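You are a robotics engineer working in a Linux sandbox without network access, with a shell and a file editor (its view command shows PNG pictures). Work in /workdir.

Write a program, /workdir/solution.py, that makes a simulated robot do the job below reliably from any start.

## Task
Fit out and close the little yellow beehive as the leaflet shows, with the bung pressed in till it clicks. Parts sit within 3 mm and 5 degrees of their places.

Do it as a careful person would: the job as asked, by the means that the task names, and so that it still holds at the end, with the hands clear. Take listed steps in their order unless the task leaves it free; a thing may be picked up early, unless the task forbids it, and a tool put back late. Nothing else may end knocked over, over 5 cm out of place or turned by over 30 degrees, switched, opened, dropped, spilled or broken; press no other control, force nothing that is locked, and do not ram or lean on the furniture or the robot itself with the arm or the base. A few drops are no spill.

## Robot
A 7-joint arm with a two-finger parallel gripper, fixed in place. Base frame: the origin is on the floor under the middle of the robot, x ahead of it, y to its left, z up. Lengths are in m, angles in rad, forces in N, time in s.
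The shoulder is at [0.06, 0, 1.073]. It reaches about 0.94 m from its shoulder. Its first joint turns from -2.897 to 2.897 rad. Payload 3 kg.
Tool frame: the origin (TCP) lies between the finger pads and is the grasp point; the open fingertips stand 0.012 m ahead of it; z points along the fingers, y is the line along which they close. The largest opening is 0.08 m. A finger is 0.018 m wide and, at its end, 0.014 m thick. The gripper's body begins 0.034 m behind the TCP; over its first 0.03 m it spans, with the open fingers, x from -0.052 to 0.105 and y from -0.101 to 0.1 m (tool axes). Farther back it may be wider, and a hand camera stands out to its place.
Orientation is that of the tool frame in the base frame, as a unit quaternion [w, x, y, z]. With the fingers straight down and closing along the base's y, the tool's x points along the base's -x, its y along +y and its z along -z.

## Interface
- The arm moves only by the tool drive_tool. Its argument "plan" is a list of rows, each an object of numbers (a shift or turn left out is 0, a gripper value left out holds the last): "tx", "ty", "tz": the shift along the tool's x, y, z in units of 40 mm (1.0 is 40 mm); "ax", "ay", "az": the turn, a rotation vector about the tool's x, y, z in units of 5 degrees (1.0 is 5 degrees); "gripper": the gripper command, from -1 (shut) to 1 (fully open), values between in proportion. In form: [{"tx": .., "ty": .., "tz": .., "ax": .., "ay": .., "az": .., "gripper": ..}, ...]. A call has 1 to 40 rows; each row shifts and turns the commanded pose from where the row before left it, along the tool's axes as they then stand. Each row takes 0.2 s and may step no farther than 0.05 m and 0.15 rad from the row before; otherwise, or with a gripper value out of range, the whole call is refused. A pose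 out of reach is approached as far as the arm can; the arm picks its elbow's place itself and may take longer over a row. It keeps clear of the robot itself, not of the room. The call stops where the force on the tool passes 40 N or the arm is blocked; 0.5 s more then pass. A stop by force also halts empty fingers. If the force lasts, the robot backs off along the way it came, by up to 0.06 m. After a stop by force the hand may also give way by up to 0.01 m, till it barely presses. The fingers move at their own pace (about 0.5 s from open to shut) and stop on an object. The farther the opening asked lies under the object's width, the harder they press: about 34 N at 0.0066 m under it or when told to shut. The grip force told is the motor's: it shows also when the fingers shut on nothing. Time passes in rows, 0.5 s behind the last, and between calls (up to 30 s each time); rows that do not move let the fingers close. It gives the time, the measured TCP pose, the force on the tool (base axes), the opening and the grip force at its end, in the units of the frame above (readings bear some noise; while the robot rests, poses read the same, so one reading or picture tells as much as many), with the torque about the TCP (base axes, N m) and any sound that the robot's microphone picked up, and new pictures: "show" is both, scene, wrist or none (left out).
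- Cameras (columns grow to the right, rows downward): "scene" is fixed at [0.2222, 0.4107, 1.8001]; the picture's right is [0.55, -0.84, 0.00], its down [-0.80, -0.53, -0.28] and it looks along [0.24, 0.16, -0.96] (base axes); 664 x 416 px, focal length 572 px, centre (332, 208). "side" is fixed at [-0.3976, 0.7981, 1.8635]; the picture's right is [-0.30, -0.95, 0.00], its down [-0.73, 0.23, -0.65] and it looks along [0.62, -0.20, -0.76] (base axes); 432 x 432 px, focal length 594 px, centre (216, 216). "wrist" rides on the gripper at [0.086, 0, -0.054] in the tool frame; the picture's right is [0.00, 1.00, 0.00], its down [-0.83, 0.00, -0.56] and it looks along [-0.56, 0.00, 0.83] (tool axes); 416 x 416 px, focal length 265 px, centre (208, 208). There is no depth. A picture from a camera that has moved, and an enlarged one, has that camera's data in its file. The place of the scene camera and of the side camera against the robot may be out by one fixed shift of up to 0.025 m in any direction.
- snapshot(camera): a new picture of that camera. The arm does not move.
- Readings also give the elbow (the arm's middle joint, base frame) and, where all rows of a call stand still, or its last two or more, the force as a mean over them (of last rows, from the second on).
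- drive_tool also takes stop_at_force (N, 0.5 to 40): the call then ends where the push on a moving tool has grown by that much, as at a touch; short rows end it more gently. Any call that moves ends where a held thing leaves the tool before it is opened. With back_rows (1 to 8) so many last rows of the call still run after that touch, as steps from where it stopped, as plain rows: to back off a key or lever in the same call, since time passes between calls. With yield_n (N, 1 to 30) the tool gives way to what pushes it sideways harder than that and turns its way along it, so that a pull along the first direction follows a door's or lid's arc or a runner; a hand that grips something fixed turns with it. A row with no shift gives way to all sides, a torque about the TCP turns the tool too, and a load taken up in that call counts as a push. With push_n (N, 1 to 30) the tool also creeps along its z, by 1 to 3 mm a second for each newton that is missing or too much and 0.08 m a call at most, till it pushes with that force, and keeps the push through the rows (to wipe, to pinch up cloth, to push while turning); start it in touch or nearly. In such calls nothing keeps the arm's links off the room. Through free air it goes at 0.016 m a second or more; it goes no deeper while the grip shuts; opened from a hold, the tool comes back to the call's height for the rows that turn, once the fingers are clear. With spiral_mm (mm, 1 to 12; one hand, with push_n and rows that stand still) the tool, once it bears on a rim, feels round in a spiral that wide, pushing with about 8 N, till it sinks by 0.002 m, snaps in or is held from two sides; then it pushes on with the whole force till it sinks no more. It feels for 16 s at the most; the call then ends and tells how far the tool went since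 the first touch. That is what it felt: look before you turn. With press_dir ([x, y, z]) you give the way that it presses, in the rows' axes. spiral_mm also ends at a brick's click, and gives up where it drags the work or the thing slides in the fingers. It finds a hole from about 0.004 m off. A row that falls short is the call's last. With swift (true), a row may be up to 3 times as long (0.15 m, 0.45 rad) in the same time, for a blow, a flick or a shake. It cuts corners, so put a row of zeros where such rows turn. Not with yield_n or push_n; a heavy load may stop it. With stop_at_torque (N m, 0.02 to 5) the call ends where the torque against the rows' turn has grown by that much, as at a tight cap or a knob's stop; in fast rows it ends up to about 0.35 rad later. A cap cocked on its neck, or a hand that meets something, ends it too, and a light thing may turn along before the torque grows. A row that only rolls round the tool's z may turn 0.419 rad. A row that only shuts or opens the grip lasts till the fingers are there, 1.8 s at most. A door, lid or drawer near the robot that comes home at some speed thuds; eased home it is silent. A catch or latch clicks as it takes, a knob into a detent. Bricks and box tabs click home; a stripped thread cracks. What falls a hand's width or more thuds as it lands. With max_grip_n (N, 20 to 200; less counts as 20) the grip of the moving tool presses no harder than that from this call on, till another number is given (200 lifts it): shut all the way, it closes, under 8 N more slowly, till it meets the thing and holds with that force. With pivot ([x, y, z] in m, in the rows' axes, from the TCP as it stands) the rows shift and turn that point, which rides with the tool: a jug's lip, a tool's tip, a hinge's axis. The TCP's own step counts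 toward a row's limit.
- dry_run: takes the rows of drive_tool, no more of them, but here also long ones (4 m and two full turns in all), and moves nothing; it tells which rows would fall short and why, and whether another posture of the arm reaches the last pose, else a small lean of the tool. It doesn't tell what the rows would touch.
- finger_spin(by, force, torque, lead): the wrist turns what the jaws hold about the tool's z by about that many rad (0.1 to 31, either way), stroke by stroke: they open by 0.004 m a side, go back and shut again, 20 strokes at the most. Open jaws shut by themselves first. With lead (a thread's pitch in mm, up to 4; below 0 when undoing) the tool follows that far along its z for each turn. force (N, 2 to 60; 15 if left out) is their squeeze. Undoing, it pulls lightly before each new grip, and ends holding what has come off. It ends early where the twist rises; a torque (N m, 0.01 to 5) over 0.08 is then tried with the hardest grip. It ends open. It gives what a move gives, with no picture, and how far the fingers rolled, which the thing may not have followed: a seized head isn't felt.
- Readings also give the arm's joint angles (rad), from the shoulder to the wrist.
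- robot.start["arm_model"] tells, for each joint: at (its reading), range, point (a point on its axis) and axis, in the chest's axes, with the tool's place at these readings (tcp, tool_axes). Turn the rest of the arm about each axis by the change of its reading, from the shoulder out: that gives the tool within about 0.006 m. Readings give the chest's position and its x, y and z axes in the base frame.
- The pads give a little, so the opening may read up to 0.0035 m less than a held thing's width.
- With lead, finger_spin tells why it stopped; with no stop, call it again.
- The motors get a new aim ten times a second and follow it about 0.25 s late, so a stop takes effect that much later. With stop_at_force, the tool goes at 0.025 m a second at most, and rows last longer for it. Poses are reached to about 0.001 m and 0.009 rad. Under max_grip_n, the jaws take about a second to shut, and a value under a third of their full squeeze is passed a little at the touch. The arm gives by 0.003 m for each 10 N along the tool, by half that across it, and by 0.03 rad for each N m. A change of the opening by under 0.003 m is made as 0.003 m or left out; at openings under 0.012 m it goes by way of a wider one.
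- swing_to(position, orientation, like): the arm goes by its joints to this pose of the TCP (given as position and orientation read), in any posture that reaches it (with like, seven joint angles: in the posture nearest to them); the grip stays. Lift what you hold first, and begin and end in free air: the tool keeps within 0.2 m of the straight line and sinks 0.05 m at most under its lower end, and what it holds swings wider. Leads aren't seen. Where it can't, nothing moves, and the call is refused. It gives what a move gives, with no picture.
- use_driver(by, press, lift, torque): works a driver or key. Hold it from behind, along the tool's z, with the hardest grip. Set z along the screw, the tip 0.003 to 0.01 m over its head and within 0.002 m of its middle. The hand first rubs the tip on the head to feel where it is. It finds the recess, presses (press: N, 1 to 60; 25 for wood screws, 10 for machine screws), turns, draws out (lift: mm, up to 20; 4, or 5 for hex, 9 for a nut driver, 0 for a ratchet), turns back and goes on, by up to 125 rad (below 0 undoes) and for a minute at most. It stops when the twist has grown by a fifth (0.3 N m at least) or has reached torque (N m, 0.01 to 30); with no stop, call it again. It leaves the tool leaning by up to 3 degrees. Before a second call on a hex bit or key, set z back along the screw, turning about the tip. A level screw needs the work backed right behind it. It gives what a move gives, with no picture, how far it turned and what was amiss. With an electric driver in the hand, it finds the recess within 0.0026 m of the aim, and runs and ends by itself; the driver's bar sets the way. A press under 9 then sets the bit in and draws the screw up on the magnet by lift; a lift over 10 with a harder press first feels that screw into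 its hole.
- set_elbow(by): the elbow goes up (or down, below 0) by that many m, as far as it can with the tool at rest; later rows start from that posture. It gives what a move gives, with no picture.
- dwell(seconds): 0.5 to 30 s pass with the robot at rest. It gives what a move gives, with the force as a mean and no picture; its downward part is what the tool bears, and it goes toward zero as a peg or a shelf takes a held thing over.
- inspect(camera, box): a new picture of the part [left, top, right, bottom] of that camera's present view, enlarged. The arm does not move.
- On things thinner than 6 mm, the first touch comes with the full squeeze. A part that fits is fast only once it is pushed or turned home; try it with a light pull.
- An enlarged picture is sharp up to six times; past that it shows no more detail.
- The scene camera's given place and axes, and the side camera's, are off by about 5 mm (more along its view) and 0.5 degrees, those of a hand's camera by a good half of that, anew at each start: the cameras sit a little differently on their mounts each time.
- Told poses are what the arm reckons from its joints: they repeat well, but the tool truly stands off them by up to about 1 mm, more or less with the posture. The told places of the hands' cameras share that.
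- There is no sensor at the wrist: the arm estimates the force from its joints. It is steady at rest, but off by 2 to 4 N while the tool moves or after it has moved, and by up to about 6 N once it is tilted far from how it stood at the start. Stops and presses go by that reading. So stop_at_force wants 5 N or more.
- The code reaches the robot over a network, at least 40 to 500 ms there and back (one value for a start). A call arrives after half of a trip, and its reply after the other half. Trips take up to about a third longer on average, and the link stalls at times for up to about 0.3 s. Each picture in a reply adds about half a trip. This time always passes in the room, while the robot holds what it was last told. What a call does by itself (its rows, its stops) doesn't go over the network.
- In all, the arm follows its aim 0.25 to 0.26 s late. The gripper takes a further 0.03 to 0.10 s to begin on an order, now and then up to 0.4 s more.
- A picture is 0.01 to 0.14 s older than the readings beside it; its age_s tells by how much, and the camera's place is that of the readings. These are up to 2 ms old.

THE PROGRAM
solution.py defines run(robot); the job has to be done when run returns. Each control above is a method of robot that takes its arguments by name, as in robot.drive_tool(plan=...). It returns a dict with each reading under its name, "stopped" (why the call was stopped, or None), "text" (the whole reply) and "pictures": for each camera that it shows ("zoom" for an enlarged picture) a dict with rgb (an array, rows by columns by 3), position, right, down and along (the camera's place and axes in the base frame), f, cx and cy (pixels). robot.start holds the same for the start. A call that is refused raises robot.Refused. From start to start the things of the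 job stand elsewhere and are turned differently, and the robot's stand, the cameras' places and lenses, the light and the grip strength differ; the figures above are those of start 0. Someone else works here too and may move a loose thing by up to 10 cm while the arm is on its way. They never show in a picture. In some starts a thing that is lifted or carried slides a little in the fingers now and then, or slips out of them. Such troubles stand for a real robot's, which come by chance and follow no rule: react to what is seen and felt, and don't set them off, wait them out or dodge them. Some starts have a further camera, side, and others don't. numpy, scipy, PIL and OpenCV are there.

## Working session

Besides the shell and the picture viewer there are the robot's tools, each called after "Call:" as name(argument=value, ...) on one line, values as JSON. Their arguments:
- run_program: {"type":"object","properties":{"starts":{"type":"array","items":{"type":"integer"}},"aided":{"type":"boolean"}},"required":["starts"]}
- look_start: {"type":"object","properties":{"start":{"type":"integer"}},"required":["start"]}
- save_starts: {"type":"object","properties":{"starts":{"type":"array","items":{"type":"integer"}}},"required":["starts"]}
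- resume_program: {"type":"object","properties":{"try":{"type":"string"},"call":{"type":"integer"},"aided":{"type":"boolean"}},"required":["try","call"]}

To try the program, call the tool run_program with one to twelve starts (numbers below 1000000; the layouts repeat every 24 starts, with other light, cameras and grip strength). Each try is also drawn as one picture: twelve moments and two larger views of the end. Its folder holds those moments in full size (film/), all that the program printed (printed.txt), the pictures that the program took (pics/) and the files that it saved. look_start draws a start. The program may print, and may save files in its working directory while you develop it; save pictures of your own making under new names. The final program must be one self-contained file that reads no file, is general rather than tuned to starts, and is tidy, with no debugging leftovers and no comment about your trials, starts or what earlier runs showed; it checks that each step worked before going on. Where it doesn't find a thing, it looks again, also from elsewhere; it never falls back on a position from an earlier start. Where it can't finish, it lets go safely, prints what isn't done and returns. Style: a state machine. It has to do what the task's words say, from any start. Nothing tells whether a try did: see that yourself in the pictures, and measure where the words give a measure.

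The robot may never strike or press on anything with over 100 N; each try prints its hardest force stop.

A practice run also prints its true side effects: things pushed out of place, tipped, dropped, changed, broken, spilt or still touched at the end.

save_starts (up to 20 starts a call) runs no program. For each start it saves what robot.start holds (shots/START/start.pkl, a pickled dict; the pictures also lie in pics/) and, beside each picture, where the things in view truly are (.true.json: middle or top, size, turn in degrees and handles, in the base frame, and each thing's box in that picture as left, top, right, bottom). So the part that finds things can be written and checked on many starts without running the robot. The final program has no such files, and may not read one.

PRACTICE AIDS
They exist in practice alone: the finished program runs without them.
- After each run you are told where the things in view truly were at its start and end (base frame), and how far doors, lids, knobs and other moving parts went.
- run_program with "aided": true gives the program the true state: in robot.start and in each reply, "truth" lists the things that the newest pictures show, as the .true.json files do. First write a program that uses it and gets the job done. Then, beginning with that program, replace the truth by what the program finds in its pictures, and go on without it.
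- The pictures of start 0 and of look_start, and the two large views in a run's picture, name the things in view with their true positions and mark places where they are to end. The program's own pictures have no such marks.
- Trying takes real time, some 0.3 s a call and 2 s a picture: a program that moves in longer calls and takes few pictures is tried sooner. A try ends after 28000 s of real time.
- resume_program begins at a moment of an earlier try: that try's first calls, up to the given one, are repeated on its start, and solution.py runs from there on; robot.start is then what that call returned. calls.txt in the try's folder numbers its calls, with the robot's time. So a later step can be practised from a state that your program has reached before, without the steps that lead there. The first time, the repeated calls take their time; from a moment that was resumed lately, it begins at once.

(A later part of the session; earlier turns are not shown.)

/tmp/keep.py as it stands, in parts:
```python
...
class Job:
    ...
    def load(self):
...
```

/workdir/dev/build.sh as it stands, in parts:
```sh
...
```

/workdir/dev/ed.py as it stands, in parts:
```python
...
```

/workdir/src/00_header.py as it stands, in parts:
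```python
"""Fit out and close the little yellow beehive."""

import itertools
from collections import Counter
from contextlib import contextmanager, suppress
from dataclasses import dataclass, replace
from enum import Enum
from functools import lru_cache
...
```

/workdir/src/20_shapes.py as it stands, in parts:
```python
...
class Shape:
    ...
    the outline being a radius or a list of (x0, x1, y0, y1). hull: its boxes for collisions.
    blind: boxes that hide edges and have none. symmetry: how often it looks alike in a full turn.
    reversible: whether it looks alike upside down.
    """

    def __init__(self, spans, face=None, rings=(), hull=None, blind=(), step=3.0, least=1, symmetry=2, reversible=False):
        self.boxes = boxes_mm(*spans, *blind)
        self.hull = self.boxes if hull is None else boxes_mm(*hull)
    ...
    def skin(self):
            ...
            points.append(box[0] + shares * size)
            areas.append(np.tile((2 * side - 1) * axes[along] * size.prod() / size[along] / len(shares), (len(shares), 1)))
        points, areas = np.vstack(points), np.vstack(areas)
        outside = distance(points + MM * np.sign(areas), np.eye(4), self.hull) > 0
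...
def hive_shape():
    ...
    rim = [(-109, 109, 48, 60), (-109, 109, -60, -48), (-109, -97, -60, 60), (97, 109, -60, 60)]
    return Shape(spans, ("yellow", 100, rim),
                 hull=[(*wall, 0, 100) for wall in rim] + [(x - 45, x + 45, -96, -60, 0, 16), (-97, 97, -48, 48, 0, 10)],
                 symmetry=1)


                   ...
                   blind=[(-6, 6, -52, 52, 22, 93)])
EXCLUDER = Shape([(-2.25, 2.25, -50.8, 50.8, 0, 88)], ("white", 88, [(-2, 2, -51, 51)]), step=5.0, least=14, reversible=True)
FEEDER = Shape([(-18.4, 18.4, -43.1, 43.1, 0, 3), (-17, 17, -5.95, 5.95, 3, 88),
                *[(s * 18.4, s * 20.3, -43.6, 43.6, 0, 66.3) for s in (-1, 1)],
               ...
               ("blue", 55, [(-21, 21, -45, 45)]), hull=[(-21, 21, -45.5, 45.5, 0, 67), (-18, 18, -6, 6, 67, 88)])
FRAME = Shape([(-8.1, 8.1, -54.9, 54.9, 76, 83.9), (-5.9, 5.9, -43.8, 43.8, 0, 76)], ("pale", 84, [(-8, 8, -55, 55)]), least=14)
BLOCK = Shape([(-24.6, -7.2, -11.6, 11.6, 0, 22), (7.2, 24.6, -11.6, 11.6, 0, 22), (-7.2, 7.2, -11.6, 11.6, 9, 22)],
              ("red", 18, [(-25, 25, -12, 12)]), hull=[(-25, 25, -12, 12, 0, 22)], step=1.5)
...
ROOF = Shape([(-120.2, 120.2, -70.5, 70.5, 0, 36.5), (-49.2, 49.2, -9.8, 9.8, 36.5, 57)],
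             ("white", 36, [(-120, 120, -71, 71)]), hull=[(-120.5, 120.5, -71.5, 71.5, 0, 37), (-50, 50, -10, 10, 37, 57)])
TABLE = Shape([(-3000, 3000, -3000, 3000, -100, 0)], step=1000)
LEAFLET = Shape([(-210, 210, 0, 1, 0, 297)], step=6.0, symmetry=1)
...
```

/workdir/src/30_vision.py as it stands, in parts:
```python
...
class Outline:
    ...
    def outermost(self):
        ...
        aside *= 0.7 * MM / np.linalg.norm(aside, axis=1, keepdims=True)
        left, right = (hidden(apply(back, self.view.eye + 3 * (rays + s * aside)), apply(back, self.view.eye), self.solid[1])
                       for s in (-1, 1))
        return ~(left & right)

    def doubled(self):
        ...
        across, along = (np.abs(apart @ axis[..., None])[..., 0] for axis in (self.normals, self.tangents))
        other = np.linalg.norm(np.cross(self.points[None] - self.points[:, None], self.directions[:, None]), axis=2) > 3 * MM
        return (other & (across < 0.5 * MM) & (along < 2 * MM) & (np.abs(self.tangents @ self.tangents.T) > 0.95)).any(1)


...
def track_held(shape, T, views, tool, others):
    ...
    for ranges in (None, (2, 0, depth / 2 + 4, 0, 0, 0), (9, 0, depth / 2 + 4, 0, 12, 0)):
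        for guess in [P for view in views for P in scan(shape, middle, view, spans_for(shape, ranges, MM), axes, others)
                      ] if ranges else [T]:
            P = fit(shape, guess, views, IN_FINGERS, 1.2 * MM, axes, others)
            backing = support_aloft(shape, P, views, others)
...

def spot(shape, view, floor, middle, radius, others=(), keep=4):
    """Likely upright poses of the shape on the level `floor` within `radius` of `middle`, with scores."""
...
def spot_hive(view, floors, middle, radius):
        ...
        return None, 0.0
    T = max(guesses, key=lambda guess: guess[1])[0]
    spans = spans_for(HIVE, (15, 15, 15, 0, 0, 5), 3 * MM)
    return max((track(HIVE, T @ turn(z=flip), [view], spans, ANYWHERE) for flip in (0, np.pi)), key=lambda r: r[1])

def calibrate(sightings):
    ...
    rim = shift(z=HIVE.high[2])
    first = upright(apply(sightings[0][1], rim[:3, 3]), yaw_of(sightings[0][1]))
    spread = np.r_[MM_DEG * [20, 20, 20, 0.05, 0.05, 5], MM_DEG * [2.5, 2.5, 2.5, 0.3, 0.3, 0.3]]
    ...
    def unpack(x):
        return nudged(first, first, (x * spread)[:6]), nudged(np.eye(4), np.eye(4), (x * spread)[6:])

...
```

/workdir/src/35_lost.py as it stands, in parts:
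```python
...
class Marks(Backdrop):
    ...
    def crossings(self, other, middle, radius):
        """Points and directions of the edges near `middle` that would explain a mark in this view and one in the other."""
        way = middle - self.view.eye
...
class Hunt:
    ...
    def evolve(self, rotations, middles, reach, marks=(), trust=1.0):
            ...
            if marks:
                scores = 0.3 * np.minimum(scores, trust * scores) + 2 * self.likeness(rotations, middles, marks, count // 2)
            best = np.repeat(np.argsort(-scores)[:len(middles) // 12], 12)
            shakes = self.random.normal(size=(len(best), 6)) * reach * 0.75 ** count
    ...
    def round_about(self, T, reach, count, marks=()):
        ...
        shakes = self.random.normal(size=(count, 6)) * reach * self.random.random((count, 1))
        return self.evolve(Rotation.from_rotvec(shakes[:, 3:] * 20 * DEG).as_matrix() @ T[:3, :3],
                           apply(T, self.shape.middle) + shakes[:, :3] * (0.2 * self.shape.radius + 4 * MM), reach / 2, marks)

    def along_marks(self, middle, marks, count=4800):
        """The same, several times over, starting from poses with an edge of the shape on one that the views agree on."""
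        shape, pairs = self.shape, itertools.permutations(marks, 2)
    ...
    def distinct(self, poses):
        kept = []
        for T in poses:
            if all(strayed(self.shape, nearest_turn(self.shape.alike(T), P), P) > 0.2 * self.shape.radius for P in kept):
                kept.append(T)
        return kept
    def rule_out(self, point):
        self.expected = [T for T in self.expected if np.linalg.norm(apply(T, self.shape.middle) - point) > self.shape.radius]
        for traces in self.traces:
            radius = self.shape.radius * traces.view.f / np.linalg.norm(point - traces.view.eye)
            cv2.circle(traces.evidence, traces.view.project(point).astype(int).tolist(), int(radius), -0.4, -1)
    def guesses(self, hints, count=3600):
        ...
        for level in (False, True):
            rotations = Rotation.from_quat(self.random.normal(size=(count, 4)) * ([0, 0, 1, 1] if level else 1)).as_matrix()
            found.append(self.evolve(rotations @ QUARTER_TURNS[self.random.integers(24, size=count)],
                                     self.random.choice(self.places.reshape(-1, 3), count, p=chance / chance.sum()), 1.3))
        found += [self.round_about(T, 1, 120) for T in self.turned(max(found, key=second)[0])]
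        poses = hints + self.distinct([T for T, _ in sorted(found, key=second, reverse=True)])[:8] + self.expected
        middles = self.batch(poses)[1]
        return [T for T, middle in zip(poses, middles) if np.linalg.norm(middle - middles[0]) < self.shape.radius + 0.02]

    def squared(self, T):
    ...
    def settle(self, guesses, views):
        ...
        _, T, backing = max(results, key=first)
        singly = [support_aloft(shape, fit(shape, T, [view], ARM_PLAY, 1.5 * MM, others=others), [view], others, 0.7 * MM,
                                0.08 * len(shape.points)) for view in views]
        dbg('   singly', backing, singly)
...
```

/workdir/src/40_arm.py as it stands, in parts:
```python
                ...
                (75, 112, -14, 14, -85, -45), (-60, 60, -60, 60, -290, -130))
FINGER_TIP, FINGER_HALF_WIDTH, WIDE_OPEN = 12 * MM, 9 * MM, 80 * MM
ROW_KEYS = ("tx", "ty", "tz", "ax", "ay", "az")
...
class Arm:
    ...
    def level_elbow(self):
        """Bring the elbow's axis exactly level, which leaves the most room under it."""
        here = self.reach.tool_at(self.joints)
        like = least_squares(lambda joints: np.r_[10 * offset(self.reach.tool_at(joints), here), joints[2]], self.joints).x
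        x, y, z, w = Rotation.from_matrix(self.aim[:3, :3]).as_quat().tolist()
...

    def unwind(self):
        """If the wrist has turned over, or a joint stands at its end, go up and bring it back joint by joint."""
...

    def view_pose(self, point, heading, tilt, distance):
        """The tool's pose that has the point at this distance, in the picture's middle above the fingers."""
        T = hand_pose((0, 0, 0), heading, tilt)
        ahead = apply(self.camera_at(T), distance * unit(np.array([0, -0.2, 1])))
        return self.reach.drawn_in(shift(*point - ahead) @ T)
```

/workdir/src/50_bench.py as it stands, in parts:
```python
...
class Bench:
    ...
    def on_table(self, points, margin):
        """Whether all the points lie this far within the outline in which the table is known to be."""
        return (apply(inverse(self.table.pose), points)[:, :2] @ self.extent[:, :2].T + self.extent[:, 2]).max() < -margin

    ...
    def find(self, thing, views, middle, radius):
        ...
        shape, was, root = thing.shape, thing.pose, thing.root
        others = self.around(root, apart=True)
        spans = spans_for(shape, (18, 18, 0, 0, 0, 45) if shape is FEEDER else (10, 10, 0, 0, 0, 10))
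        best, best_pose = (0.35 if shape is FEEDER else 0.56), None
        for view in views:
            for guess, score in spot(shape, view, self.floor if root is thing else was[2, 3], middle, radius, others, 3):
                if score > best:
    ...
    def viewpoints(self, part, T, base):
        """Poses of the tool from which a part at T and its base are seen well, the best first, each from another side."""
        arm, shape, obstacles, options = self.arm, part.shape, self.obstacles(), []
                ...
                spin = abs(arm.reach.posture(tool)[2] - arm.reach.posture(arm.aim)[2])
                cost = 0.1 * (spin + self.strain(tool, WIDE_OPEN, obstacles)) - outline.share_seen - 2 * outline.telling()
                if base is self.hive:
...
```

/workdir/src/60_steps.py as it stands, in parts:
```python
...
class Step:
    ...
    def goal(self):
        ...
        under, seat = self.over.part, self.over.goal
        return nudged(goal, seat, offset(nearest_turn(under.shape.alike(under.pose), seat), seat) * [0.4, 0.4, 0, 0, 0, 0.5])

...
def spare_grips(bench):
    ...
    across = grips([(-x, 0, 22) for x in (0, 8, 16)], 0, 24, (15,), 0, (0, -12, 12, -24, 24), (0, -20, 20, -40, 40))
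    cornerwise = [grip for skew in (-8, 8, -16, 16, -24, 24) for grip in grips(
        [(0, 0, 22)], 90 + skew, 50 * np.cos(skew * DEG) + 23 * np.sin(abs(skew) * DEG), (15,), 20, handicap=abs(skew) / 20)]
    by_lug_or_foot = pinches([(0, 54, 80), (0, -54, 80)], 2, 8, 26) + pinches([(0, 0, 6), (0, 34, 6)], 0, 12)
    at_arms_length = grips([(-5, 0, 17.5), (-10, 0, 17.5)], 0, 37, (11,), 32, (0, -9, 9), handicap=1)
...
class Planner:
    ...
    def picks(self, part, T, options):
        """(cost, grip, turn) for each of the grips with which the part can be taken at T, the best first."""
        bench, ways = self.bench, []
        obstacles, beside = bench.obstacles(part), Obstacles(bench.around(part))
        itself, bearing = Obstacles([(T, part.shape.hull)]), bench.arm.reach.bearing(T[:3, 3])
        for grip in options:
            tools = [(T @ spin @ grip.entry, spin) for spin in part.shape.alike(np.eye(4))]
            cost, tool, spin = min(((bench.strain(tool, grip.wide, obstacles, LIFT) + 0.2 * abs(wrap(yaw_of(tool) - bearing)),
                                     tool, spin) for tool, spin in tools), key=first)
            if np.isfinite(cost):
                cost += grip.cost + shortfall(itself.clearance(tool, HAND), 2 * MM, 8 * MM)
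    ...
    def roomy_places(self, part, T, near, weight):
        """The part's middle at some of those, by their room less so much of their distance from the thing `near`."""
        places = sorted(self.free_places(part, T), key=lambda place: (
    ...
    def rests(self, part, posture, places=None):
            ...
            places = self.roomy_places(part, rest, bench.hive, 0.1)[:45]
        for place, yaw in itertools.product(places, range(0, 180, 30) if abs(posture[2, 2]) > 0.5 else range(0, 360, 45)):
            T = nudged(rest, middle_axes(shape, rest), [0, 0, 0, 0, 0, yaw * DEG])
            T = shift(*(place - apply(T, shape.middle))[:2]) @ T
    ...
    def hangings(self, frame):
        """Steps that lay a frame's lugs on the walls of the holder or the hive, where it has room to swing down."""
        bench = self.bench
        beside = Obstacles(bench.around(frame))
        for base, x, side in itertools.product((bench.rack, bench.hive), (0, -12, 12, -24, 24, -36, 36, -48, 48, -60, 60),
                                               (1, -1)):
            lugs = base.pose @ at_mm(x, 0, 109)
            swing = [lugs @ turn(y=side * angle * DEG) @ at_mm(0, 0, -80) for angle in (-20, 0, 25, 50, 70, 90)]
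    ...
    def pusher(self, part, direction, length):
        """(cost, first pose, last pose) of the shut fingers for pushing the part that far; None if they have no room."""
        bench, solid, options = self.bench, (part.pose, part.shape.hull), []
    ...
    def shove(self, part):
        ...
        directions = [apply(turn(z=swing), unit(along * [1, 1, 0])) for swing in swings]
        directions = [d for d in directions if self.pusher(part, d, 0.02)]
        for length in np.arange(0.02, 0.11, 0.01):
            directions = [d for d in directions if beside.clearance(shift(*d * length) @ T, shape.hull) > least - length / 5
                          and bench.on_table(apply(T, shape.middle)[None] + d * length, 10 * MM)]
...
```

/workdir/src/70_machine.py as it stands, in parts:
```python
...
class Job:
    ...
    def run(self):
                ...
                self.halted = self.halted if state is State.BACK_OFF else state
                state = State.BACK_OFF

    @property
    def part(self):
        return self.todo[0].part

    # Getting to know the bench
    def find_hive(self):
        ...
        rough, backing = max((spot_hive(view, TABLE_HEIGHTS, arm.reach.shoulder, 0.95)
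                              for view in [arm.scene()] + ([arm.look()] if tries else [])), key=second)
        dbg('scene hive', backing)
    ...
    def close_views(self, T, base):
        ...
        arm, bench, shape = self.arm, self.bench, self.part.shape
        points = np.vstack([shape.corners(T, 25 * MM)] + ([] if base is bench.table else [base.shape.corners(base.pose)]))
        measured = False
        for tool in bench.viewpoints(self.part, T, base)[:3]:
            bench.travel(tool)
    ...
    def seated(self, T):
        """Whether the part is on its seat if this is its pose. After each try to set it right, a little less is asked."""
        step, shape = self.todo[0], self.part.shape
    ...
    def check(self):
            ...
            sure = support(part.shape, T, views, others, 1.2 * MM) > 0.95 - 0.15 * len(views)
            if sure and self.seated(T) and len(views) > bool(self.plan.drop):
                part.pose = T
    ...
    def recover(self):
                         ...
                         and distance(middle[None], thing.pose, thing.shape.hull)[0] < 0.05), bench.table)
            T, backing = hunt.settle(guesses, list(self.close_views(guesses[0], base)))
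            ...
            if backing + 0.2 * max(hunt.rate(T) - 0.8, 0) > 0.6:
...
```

```bash
cd /workdir/dev; cat > /tmp/y.py <<'E'
from ed import sub
sub('00_header.py',('"""Fit out and close the little yellow beehive."""','''"""Fit out and close the little yellow beehive.

The leaflet's order is: queen excluder, feeder, four comb frames, entrance block, crown board, bung, roof.
Each thing is found by its colour and measured by fitting a box model's edges to the hand camera's pictures.
The state machine in `Job` takes each part, feels it down onto its seat and looks at it there before going on.
A part that has been moved, has slid or has slipped out is found again and taken anew.
"""'''))
sub('20_shapes.py',
('''blind=(), step=3.0, least=1, symmetry=2, reversible=False):''','''blind=(), step=3.0, least=1,
                 symmetry=2, reversible=False):'''),
('''    blind: boxes that hide edges and have none. symmetry: how often it looks alike in a full turn.
    reversible: whether it looks alike upside down.
''','''    blind: boxes that hide edges and have none. step, least: the spacing and the least number of an edge's points.
    symmetry: how often it looks alike in a full turn. reversible: whether it looks alike upside down.
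'''),
('''            areas.append(np.tile((2 * side - 1) * axes[along] * size.prod() / size[along] / len(shares), (len(shares), 1)))
''','''            area = (2 * side - 1) * axes[along] * size.prod() / size[along]
            areas.append(np.tile(area / len(shares), (len(shares), 1)))
'''),
('''    return Shape(spans, ("yellow", 100, rim),
                 hull=[(*wall, 0, 100) for wall in rim] + [(x - 45, x + 45, -96, -60, 0, 16), (-97, 97, -48, 48, 0, 10)],
                 symmetry=1)
''','''    floors = [(x - 45, x + 45, -96, -60, 0, 16), (-97, 97, -48, 48, 0, 10)]
    return Shape(spans, ("yellow", 100, rim), hull=[(*wall, 0, 100) for wall in rim] + floors, symmetry=1)
'''),
('''("white", 88, [(-2, 2, -51, 51)]), step=5.0''','''("white", 88, [(-2, 2, -51, 51)]),
                 step=5.0'''),
('''0, 76)], ("pale", 84''','''0, 76)],
              ("pale", 84'''),
('''-71, 71)]), hull=''','''-71, 71)]),
             hull='''))
sub('30_vision.py',
('''        left, right = (hidden(apply(back, self.view.eye + 3 * (rays + s * aside)), apply(back, self.view.eye), self.solid[1])
                       for s in (-1, 1))
''','''        beyond = [apply(back, self.view.eye + 3 * (rays + s * aside)) for s in (-1, 1)]
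        left, right = (hidden(points, apply(back, self.view.eye), self.solid[1]) for points in beyond)
'''),
('''        other = np.linalg.norm(np.cross(self.points[None] - self.points[:, None], self.directions[:, None]), axis=2) > 3 * MM
        return (other & (across < 0.5 * MM) & (along < 2 * MM) & (np.abs(self.tangents @ self.tangents.T) > 0.95)).any(1)
''','''        off_line = np.linalg.norm(np.cross(self.points[None] - self.points[:, None], self.directions[:, None]), axis=2)
        parallel = np.abs(self.tangents @ self.tangents.T) > 0.95
        return ((off_line > 3 * MM) & (across < 0.5 * MM) & (along < 2 * MM) & parallel).any(1)
'''),
('''        for guess in [P for view in views for P in scan(shape, middle, view, spans_for(shape, ranges, MM), axes, others)
                      ] if ranges else [T]:
''','''        spans = ranges and spans_for(shape, ranges, MM)
        for guess in [P for view in views for P in scan(shape, middle, view, spans, axes, others)] if spans else [T]:
'''),
('key=lambda guess: guess[1]','key=second'),('key=lambda r: r[1]','key=second'),
('    first = upright(apply(sightings','    rough = upright(apply(sightings'),('nudged(first, first,','nudged(rough, rough,'))
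sub('35_lost.py',
('that would explain a mark in this view and one in the other.','that would explain a mark in each of the views.'),
('''                scores = 0.3 * np.minimum(scores, trust * scores) + 2 * self.likeness(rotations, middles, marks, count // 2)
''','''                likeness = self.likeness(rotations, middles, marks, count // 2)
                scores = 0.3 * np.minimum(scores, trust * scores) + 2 * likeness
'''),
('''        return self.evolve(Rotation.from_rotvec(shakes[:, 3:] * 20 * DEG).as_matrix() @ T[:3, :3],
                           apply(T, self.shape.middle) + shakes[:, :3] * (0.2 * self.shape.radius + 4 * MM), reach / 2, marks)
''','''        rotations = Rotation.from_rotvec(shakes[:, 3:] * 20 * DEG).as_matrix() @ T[:3, :3]
        middles = apply(T, self.shape.middle) + shakes[:, :3] * (0.2 * self.shape.radius + 4 * MM)
        return self.evolve(rotations, middles, reach / 2, marks)
'''),
('The same, several times over, starting from poses with','The same, several times over, from poses with'),
('''        kept = []
        for T in poses:
            if all(strayed(self.shape, nearest_turn(self.shape.alike(T), P), P) > 0.2 * self.shape.radius for P in kept):
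''','''        shape, kept = self.shape, []
        for T in poses:
            if all(strayed(shape, nearest_turn(shape.alike(T), P), P) > 0.2 * shape.radius for P in kept):
'''),
('''        self.expected = [T for T in self.expected if np.linalg.norm(apply(T, self.shape.middle) - point) > self.shape.radius]
        for traces in self.traces:
            radius = self.shape.radius''','''        shape = self.shape
        self.expected = [T for T in self.expected if np.linalg.norm(apply(T, shape.middle) - point) > shape.radius]
        for traces in self.traces:
            radius = shape.radius'''),
('''            rotations = Rotation.from_quat(self.random.normal(size=(count, 4)) * ([0, 0, 1, 1] if level else 1)).as_matrix()
            found.append(self.evolve(rotations @ QUARTER_TURNS[self.random.integers(24, size=count)],
                                     self.random.choice(self.places.reshape(-1, 3), count, p=chance / chance.sum()), 1.3))
''','''            turns = Rotation.from_quat(self.random.normal(size=(count, 4)) * ([0, 0, 1, 1] if level else 1))
            rotations = turns.as_matrix() @ QUARTER_TURNS[self.random.integers(24, size=count)]
            middles = self.random.choice(self.places.reshape(-1, 3), count, p=chance / chance.sum())
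            found.append(self.evolve(rotations, middles, 1.3))
'''),
('''        return [T for T, middle in zip(poses, middles) if np.linalg.norm(middle - middles[0]) < self.shape.radius + 0.02]
''','''        near = np.linalg.norm(middles - middles[0], axis=1) < self.shape.radius + 0.02
        return list(itertools.compress(poses, near))
'''),
('''        singly = [support_aloft(shape, fit(shape, T, [view], ARM_PLAY, 1.5 * MM, others=others), [view], others, 0.7 * MM,
                                0.08''','''        singly = [support_aloft(shape, fit(shape, T, [view], ARM_PLAY, 1.5 * MM, others=others), [view], others,
                                0.7 * MM, 0.08'''))
sub('40_arm.py',
('FINGER_TIP, FINGER_HALF_WIDTH, WIDE_OPEN = 12 * MM, 9 * MM, 80 * MM','FINGER_TIP, WIDE_OPEN = 12 * MM, 80 * MM'),
(('''        here = self.reach.tool_at(self.joints)
''','''    def unwind(self):'''),'''        tool_at, here = self.reach.tool_at, self.reach.tool_at(self.joints)
        like = least_squares(lambda joints: np.r_[10 * offset(tool_at(joints), here), joints[2]], self.joints).x
        position, (x, y, z, w) = self.aim[:3, 3].tolist(), Rotation.from_matrix(self.aim[:3, :3]).as_quat().tolist()
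        with suppress(self.robot.Refused):
            self.note(self.robot.swing_to(position=position, orientation=[w, x, y, z], like=like.tolist()))

'''),
('heading, tilt, distance):','heading, tilt, away):'),('has the point at this distance,','has the point this far away,'),
('distance * unit(np.array([0, -0.2, 1]))','away * unit(np.array([0, -0.2, 1]))'))
sub('50_bench.py',
('''        return (apply(inverse(self.table.pose), points)[:, :2] @ self.extent''','''        level = apply(inverse(self.table.pose), points)[:, :2]
        return (level @ self.extent'''),
('''        others = self.around(root, apart=True)
        spans =''','''        others, floor = self.around(root, apart=True), self.floor if root is thing else was[2, 3]
        spans ='''),
('spot(shape, view, self.floor if root is thing else was[2, 3], middle','spot(shape, view, floor, middle'),
('Poses of the tool from which a part at T and its base are seen well, the best first, each from another side.','Poses of the tool that show a part at T and its base well, the best first, each from another side.'),
('''                cost = 0.1 * (spin + self.strain(tool, WIDE_OPEN, obstacles)) - outline''','''                effort = spin + self.strain(tool, WIDE_OPEN, obstacles)
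                cost = 0.1 * effort - outline'''))
sub('60_steps.py',
('''        return nudged(goal, seat, offset(nearest_turn(under.shape.alike(under.pose), seat), seat) * [''','''        play = offset(nearest_turn(under.shape.alike(under.pose), seat), seat)
        return nudged(goal, seat, play * ['''),
('''    cornerwise = [grip for skew in (-8, 8, -16, 16, -24, 24) for grip in grips(
        [(0, 0, 22)], 90 + skew, 50 * np.cos(skew * DEG) + 23 * np.sin(abs(skew) * DEG), (15,), 20, handicap=abs(skew) / 20)]
''','''    cornerwise = []
    for skew in (-8, 8, -16, 16, -24, 24):
        width = 50 * np.cos(skew * DEG) + 23 * np.sin(abs(skew) * DEG)
        cornerwise += grips([(0, 0, 22)], 90 + skew, width, (15,), 20, handicap=abs(skew) / 20)
'''),
('''            tools = [(T @ spin @ grip.entry, spin) for spin in part.shape.alike(np.eye(4))]
            cost, tool, spin = min(((bench.strain(tool, grip.wide, obstacles, LIFT) + 0.2 * abs(wrap(yaw_of(tool) - bearing)),
                                     tool, spin) for tool, spin in tools), key=first)
''','''            tools = [T @ spin @ grip.entry for spin in spins]
            costs = [bench.strain(P, grip.wide, obstacles, LIFT) + 0.2 * abs(wrap(yaw_of(P) - bearing)) for P in tools]
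            cost, tool, spin = min(zip(costs, tools, spins), key=first)
'''),
('''        bench, ways = self.bench, []
''','''        bench, spins, ways = self.bench, part.shape.alike(np.eye(4)), []
'''),
('''        for place, yaw in itertools.product(places, range(0, 180, 30) if abs(posture[2, 2]) > 0.5 else range(0, 360, 45)):
''','''        yaws = range(0, 180, 30) if abs(posture[2, 2]) > 0.5 else range(0, 360, 45)
        for place, yaw in itertools.product(places, yaws):
'''),
('''        bench = self.bench
        beside = Obstacles(bench.around(frame))
        for base, x, side in itertools.product((bench.rack, bench.hive), (0, -12, 12, -24, 24, -36, 36, -48, 48, -60, 60),
                                               (1, -1)):
''','''        bench, places = self.bench, sorted(range(-60, 61, 12), key=abs)
        beside = Obstacles(bench.around(frame))
        for base, x, side in itertools.product((bench.rack, bench.hive), places, (1, -1)):
'''),
('for pushing the part that far; None if they have no room.','for pushing the part that far, or None.'),
('''            directions = [d for d in directions if beside.clearance(shift(*d * length)''','''            directions = [d for d in directions
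                          if beside.clearance(shift(*d * length)'''),
('''The part's middle at some of those, by their room less so much of their distance from the thing `near`.''',
 '''The part's middle at half of those places, ranked by their room less their weighted distance from `near`.'''))
sub('70_machine.py',
('''        points = np.vstack([shape.corners(T, 25 * MM)] + ([] if base is bench.table else [base.shape.corners(base.pose)]))
        measured = False
''','''        points, measured = shape.corners(T, 25 * MM), False
        if base is not bench.table:
            points = np.vstack([points, base.shape.corners(base.pose)])
'''),
('Whether the part is on its seat if this is its pose. After each try','Whether the part is on its seat in this pose. After each try'),
('len(views) > bool(self.plan.drop)','len(views) > bool(self.plan and self.plan.drop)'))
E
PYTHONPATH=. python /tmp/y.py; ./build.sh final; python unused.py; awk 'length>120 {print FNR": "$0}' ../solution.py; ls *.py; cat replay.py
```

```text
2385 solution.py
shadow __init__ {'spot'}
shadow pusher {'spot'}
1796:             steps.append(self.set_down(thing, pose(thing.pose[:3, :3], apply(board.pose, (0, 0, BOARD.high[2]))), board))
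base.py
data.py
dimfit.py
dims.py
drops.py
e1.py
e2.py
e3.py
e4.py
e5.py
e6.py
ed.py
errs.py
ev.py
fails.py
final.py
hook.py
joints.py
lean.py
load.py
mkheld.py
mkres.py
mont.py
moved.py
rec.py
series.py
slides.py
story.py
t_blockbias.py
t_bung.py
t_bungdata.py
t_cal.py
t_chain.py
t_dims2.py
t_dims3.py
t_find.py
t_held.py
t_held2.py
t_hunt.py
t_mix.py
t_plan.py
t_pose.py
t_roof.py
t_slide.py
t_track.py
t_why.py
t_x.py
t_y.py
tools.py
topmap.py
truths.py
unused.py
v.py
x_press.pycat: replay.py: No such file or directory
```

```bash
cd /workdir/dev; sed -i 's/\bspot(/spot_shape(/g' ../src/*.py; cat > /tmp/y.py <<'E'
from ed import sub
sub('60_steps.py',('''            steps.append(self.set_down(thing, pose(thing.pose[:3, :3], apply(board.pose, (0, 0, BOARD.high[2]))), board))
''','''            on_battens = pose(thing.pose[:3, :3], apply(board.pose, (0, 0, BOARD.high[2])))
            steps.append(self.set_down(thing, on_battens, board))
'''))
E
PYTHONPATH=. python /tmp/y.py; ./build.sh final; python unused.py; awk 'length>120 {print FNR": "$0}' ../solution.py
cat > replay.py <<'E'
# replay.py RUN... : run the present solution.py on a recorded try's replies; tells where its calls first differ
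import sys,glob,pickle,importlib.util,numpy as np,time
sys.dont_write_bytecode=True
spec=importlib.util.spec_from_file_location('sol','/workdir/solution.py'); m=importlib.util.module_from_spec(spec); sys.modules['sol']=m; spec.loader.exec_module(m)
def flat(x):
    if isinstance(x,dict): return [v for k in sorted(x) for v in flat(x[k])]
    if isinstance(x,(list,tuple)): return [v for y in x for v in flat(y)]
    return [] if isinstance(x,str) else [x]
class Differ(Exception): pass
class R:
    class Refused(Exception): pass
    def __init__(s,log): s.log=log; s.k=0; s.start=log[0][2]
    def __getattr__(s,name):
        def call(**kw):
            s.k+=1; n,a,r=s.log[s.k]; A,B=flat(a),flat(kw)
            if n!=name or len(A)!=len(B) or not np.allclose(A,B,atol=2e-3): raise Differ((s.k,n,name,len(A),len(B)))
            return r
        return call
for run in sys.argv[1:]:
    log=sum((pickle.load(open(f,'rb')) for f in sorted(glob.glob('/workdir/runs/%s/rec*.pkl'%run))),[]); r=R(log); t=time.time()
    try: m.run(r); print(run,'same',r.k,len(log)-1,round(time.time()-t))
    except Differ as e: print(run,'differs',e)
E
timeout 560 python replay.py 061_start134 & timeout 560 python replay.py 061_start143 061_start139; wait
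```

```text
2386 solution.py
061_start143 same 531 531 162
061_start139 same 573 573 155
061_start134 same 819 819 408
```

```bash
cd /workdir/dev; cat > /tmp/y.py <<'E'
from ed import sub
sub('70_machine.py',('''                state = State.BACK_OFF

    @property''','''                state = State.BACK_OFF
            except Exception as error:      # whatever else goes wrong, a held part has to be set down
                print(f"Stopped in {state.name}: {error!r}")
                state = State.END if state in (State.GIVE_UP, State.FINISH) else State.GIVE_UP

    @property'''),
('''            T, backing = hunt.settle(guesses, list(self.close_views(guesses[0], base)))
''','''            views = list(self.close_views(guesses[0], base))
            T, backing = hunt.settle(guesses, views) if views else (guesses[0], 0.0)
'''))
E
PYTHONPATH=. python /tmp/y.py; ./build.sh final; python unused.py; grep -n "dbg\|pickle\|open(\"\|open('\|truth" ../solution.py; grep -n "print(" ../solution.py; grep -n "#" ../solution.py | grep -v "# ---" | cut -c1-150 | grep -i "start\|run\|tri"; cp ../solution.py /workdir/dev/final_v1.py
```

```text
2390 solution.py
1905:                print(f"Stopped in {state.name}: {error!r}")
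2380:        print("Not done:", ", ".join(dict.fromkeys(step.part.name for step in self.todo)))
29:# Poses (4 x 4 matrices) and boxes ([low corner, high corner])
1864:MOST_TRIES = 7      # to seat a part, before it is put back and taken anew
1887:        self.visits = Counter()     # how often each state has run for the present step
```

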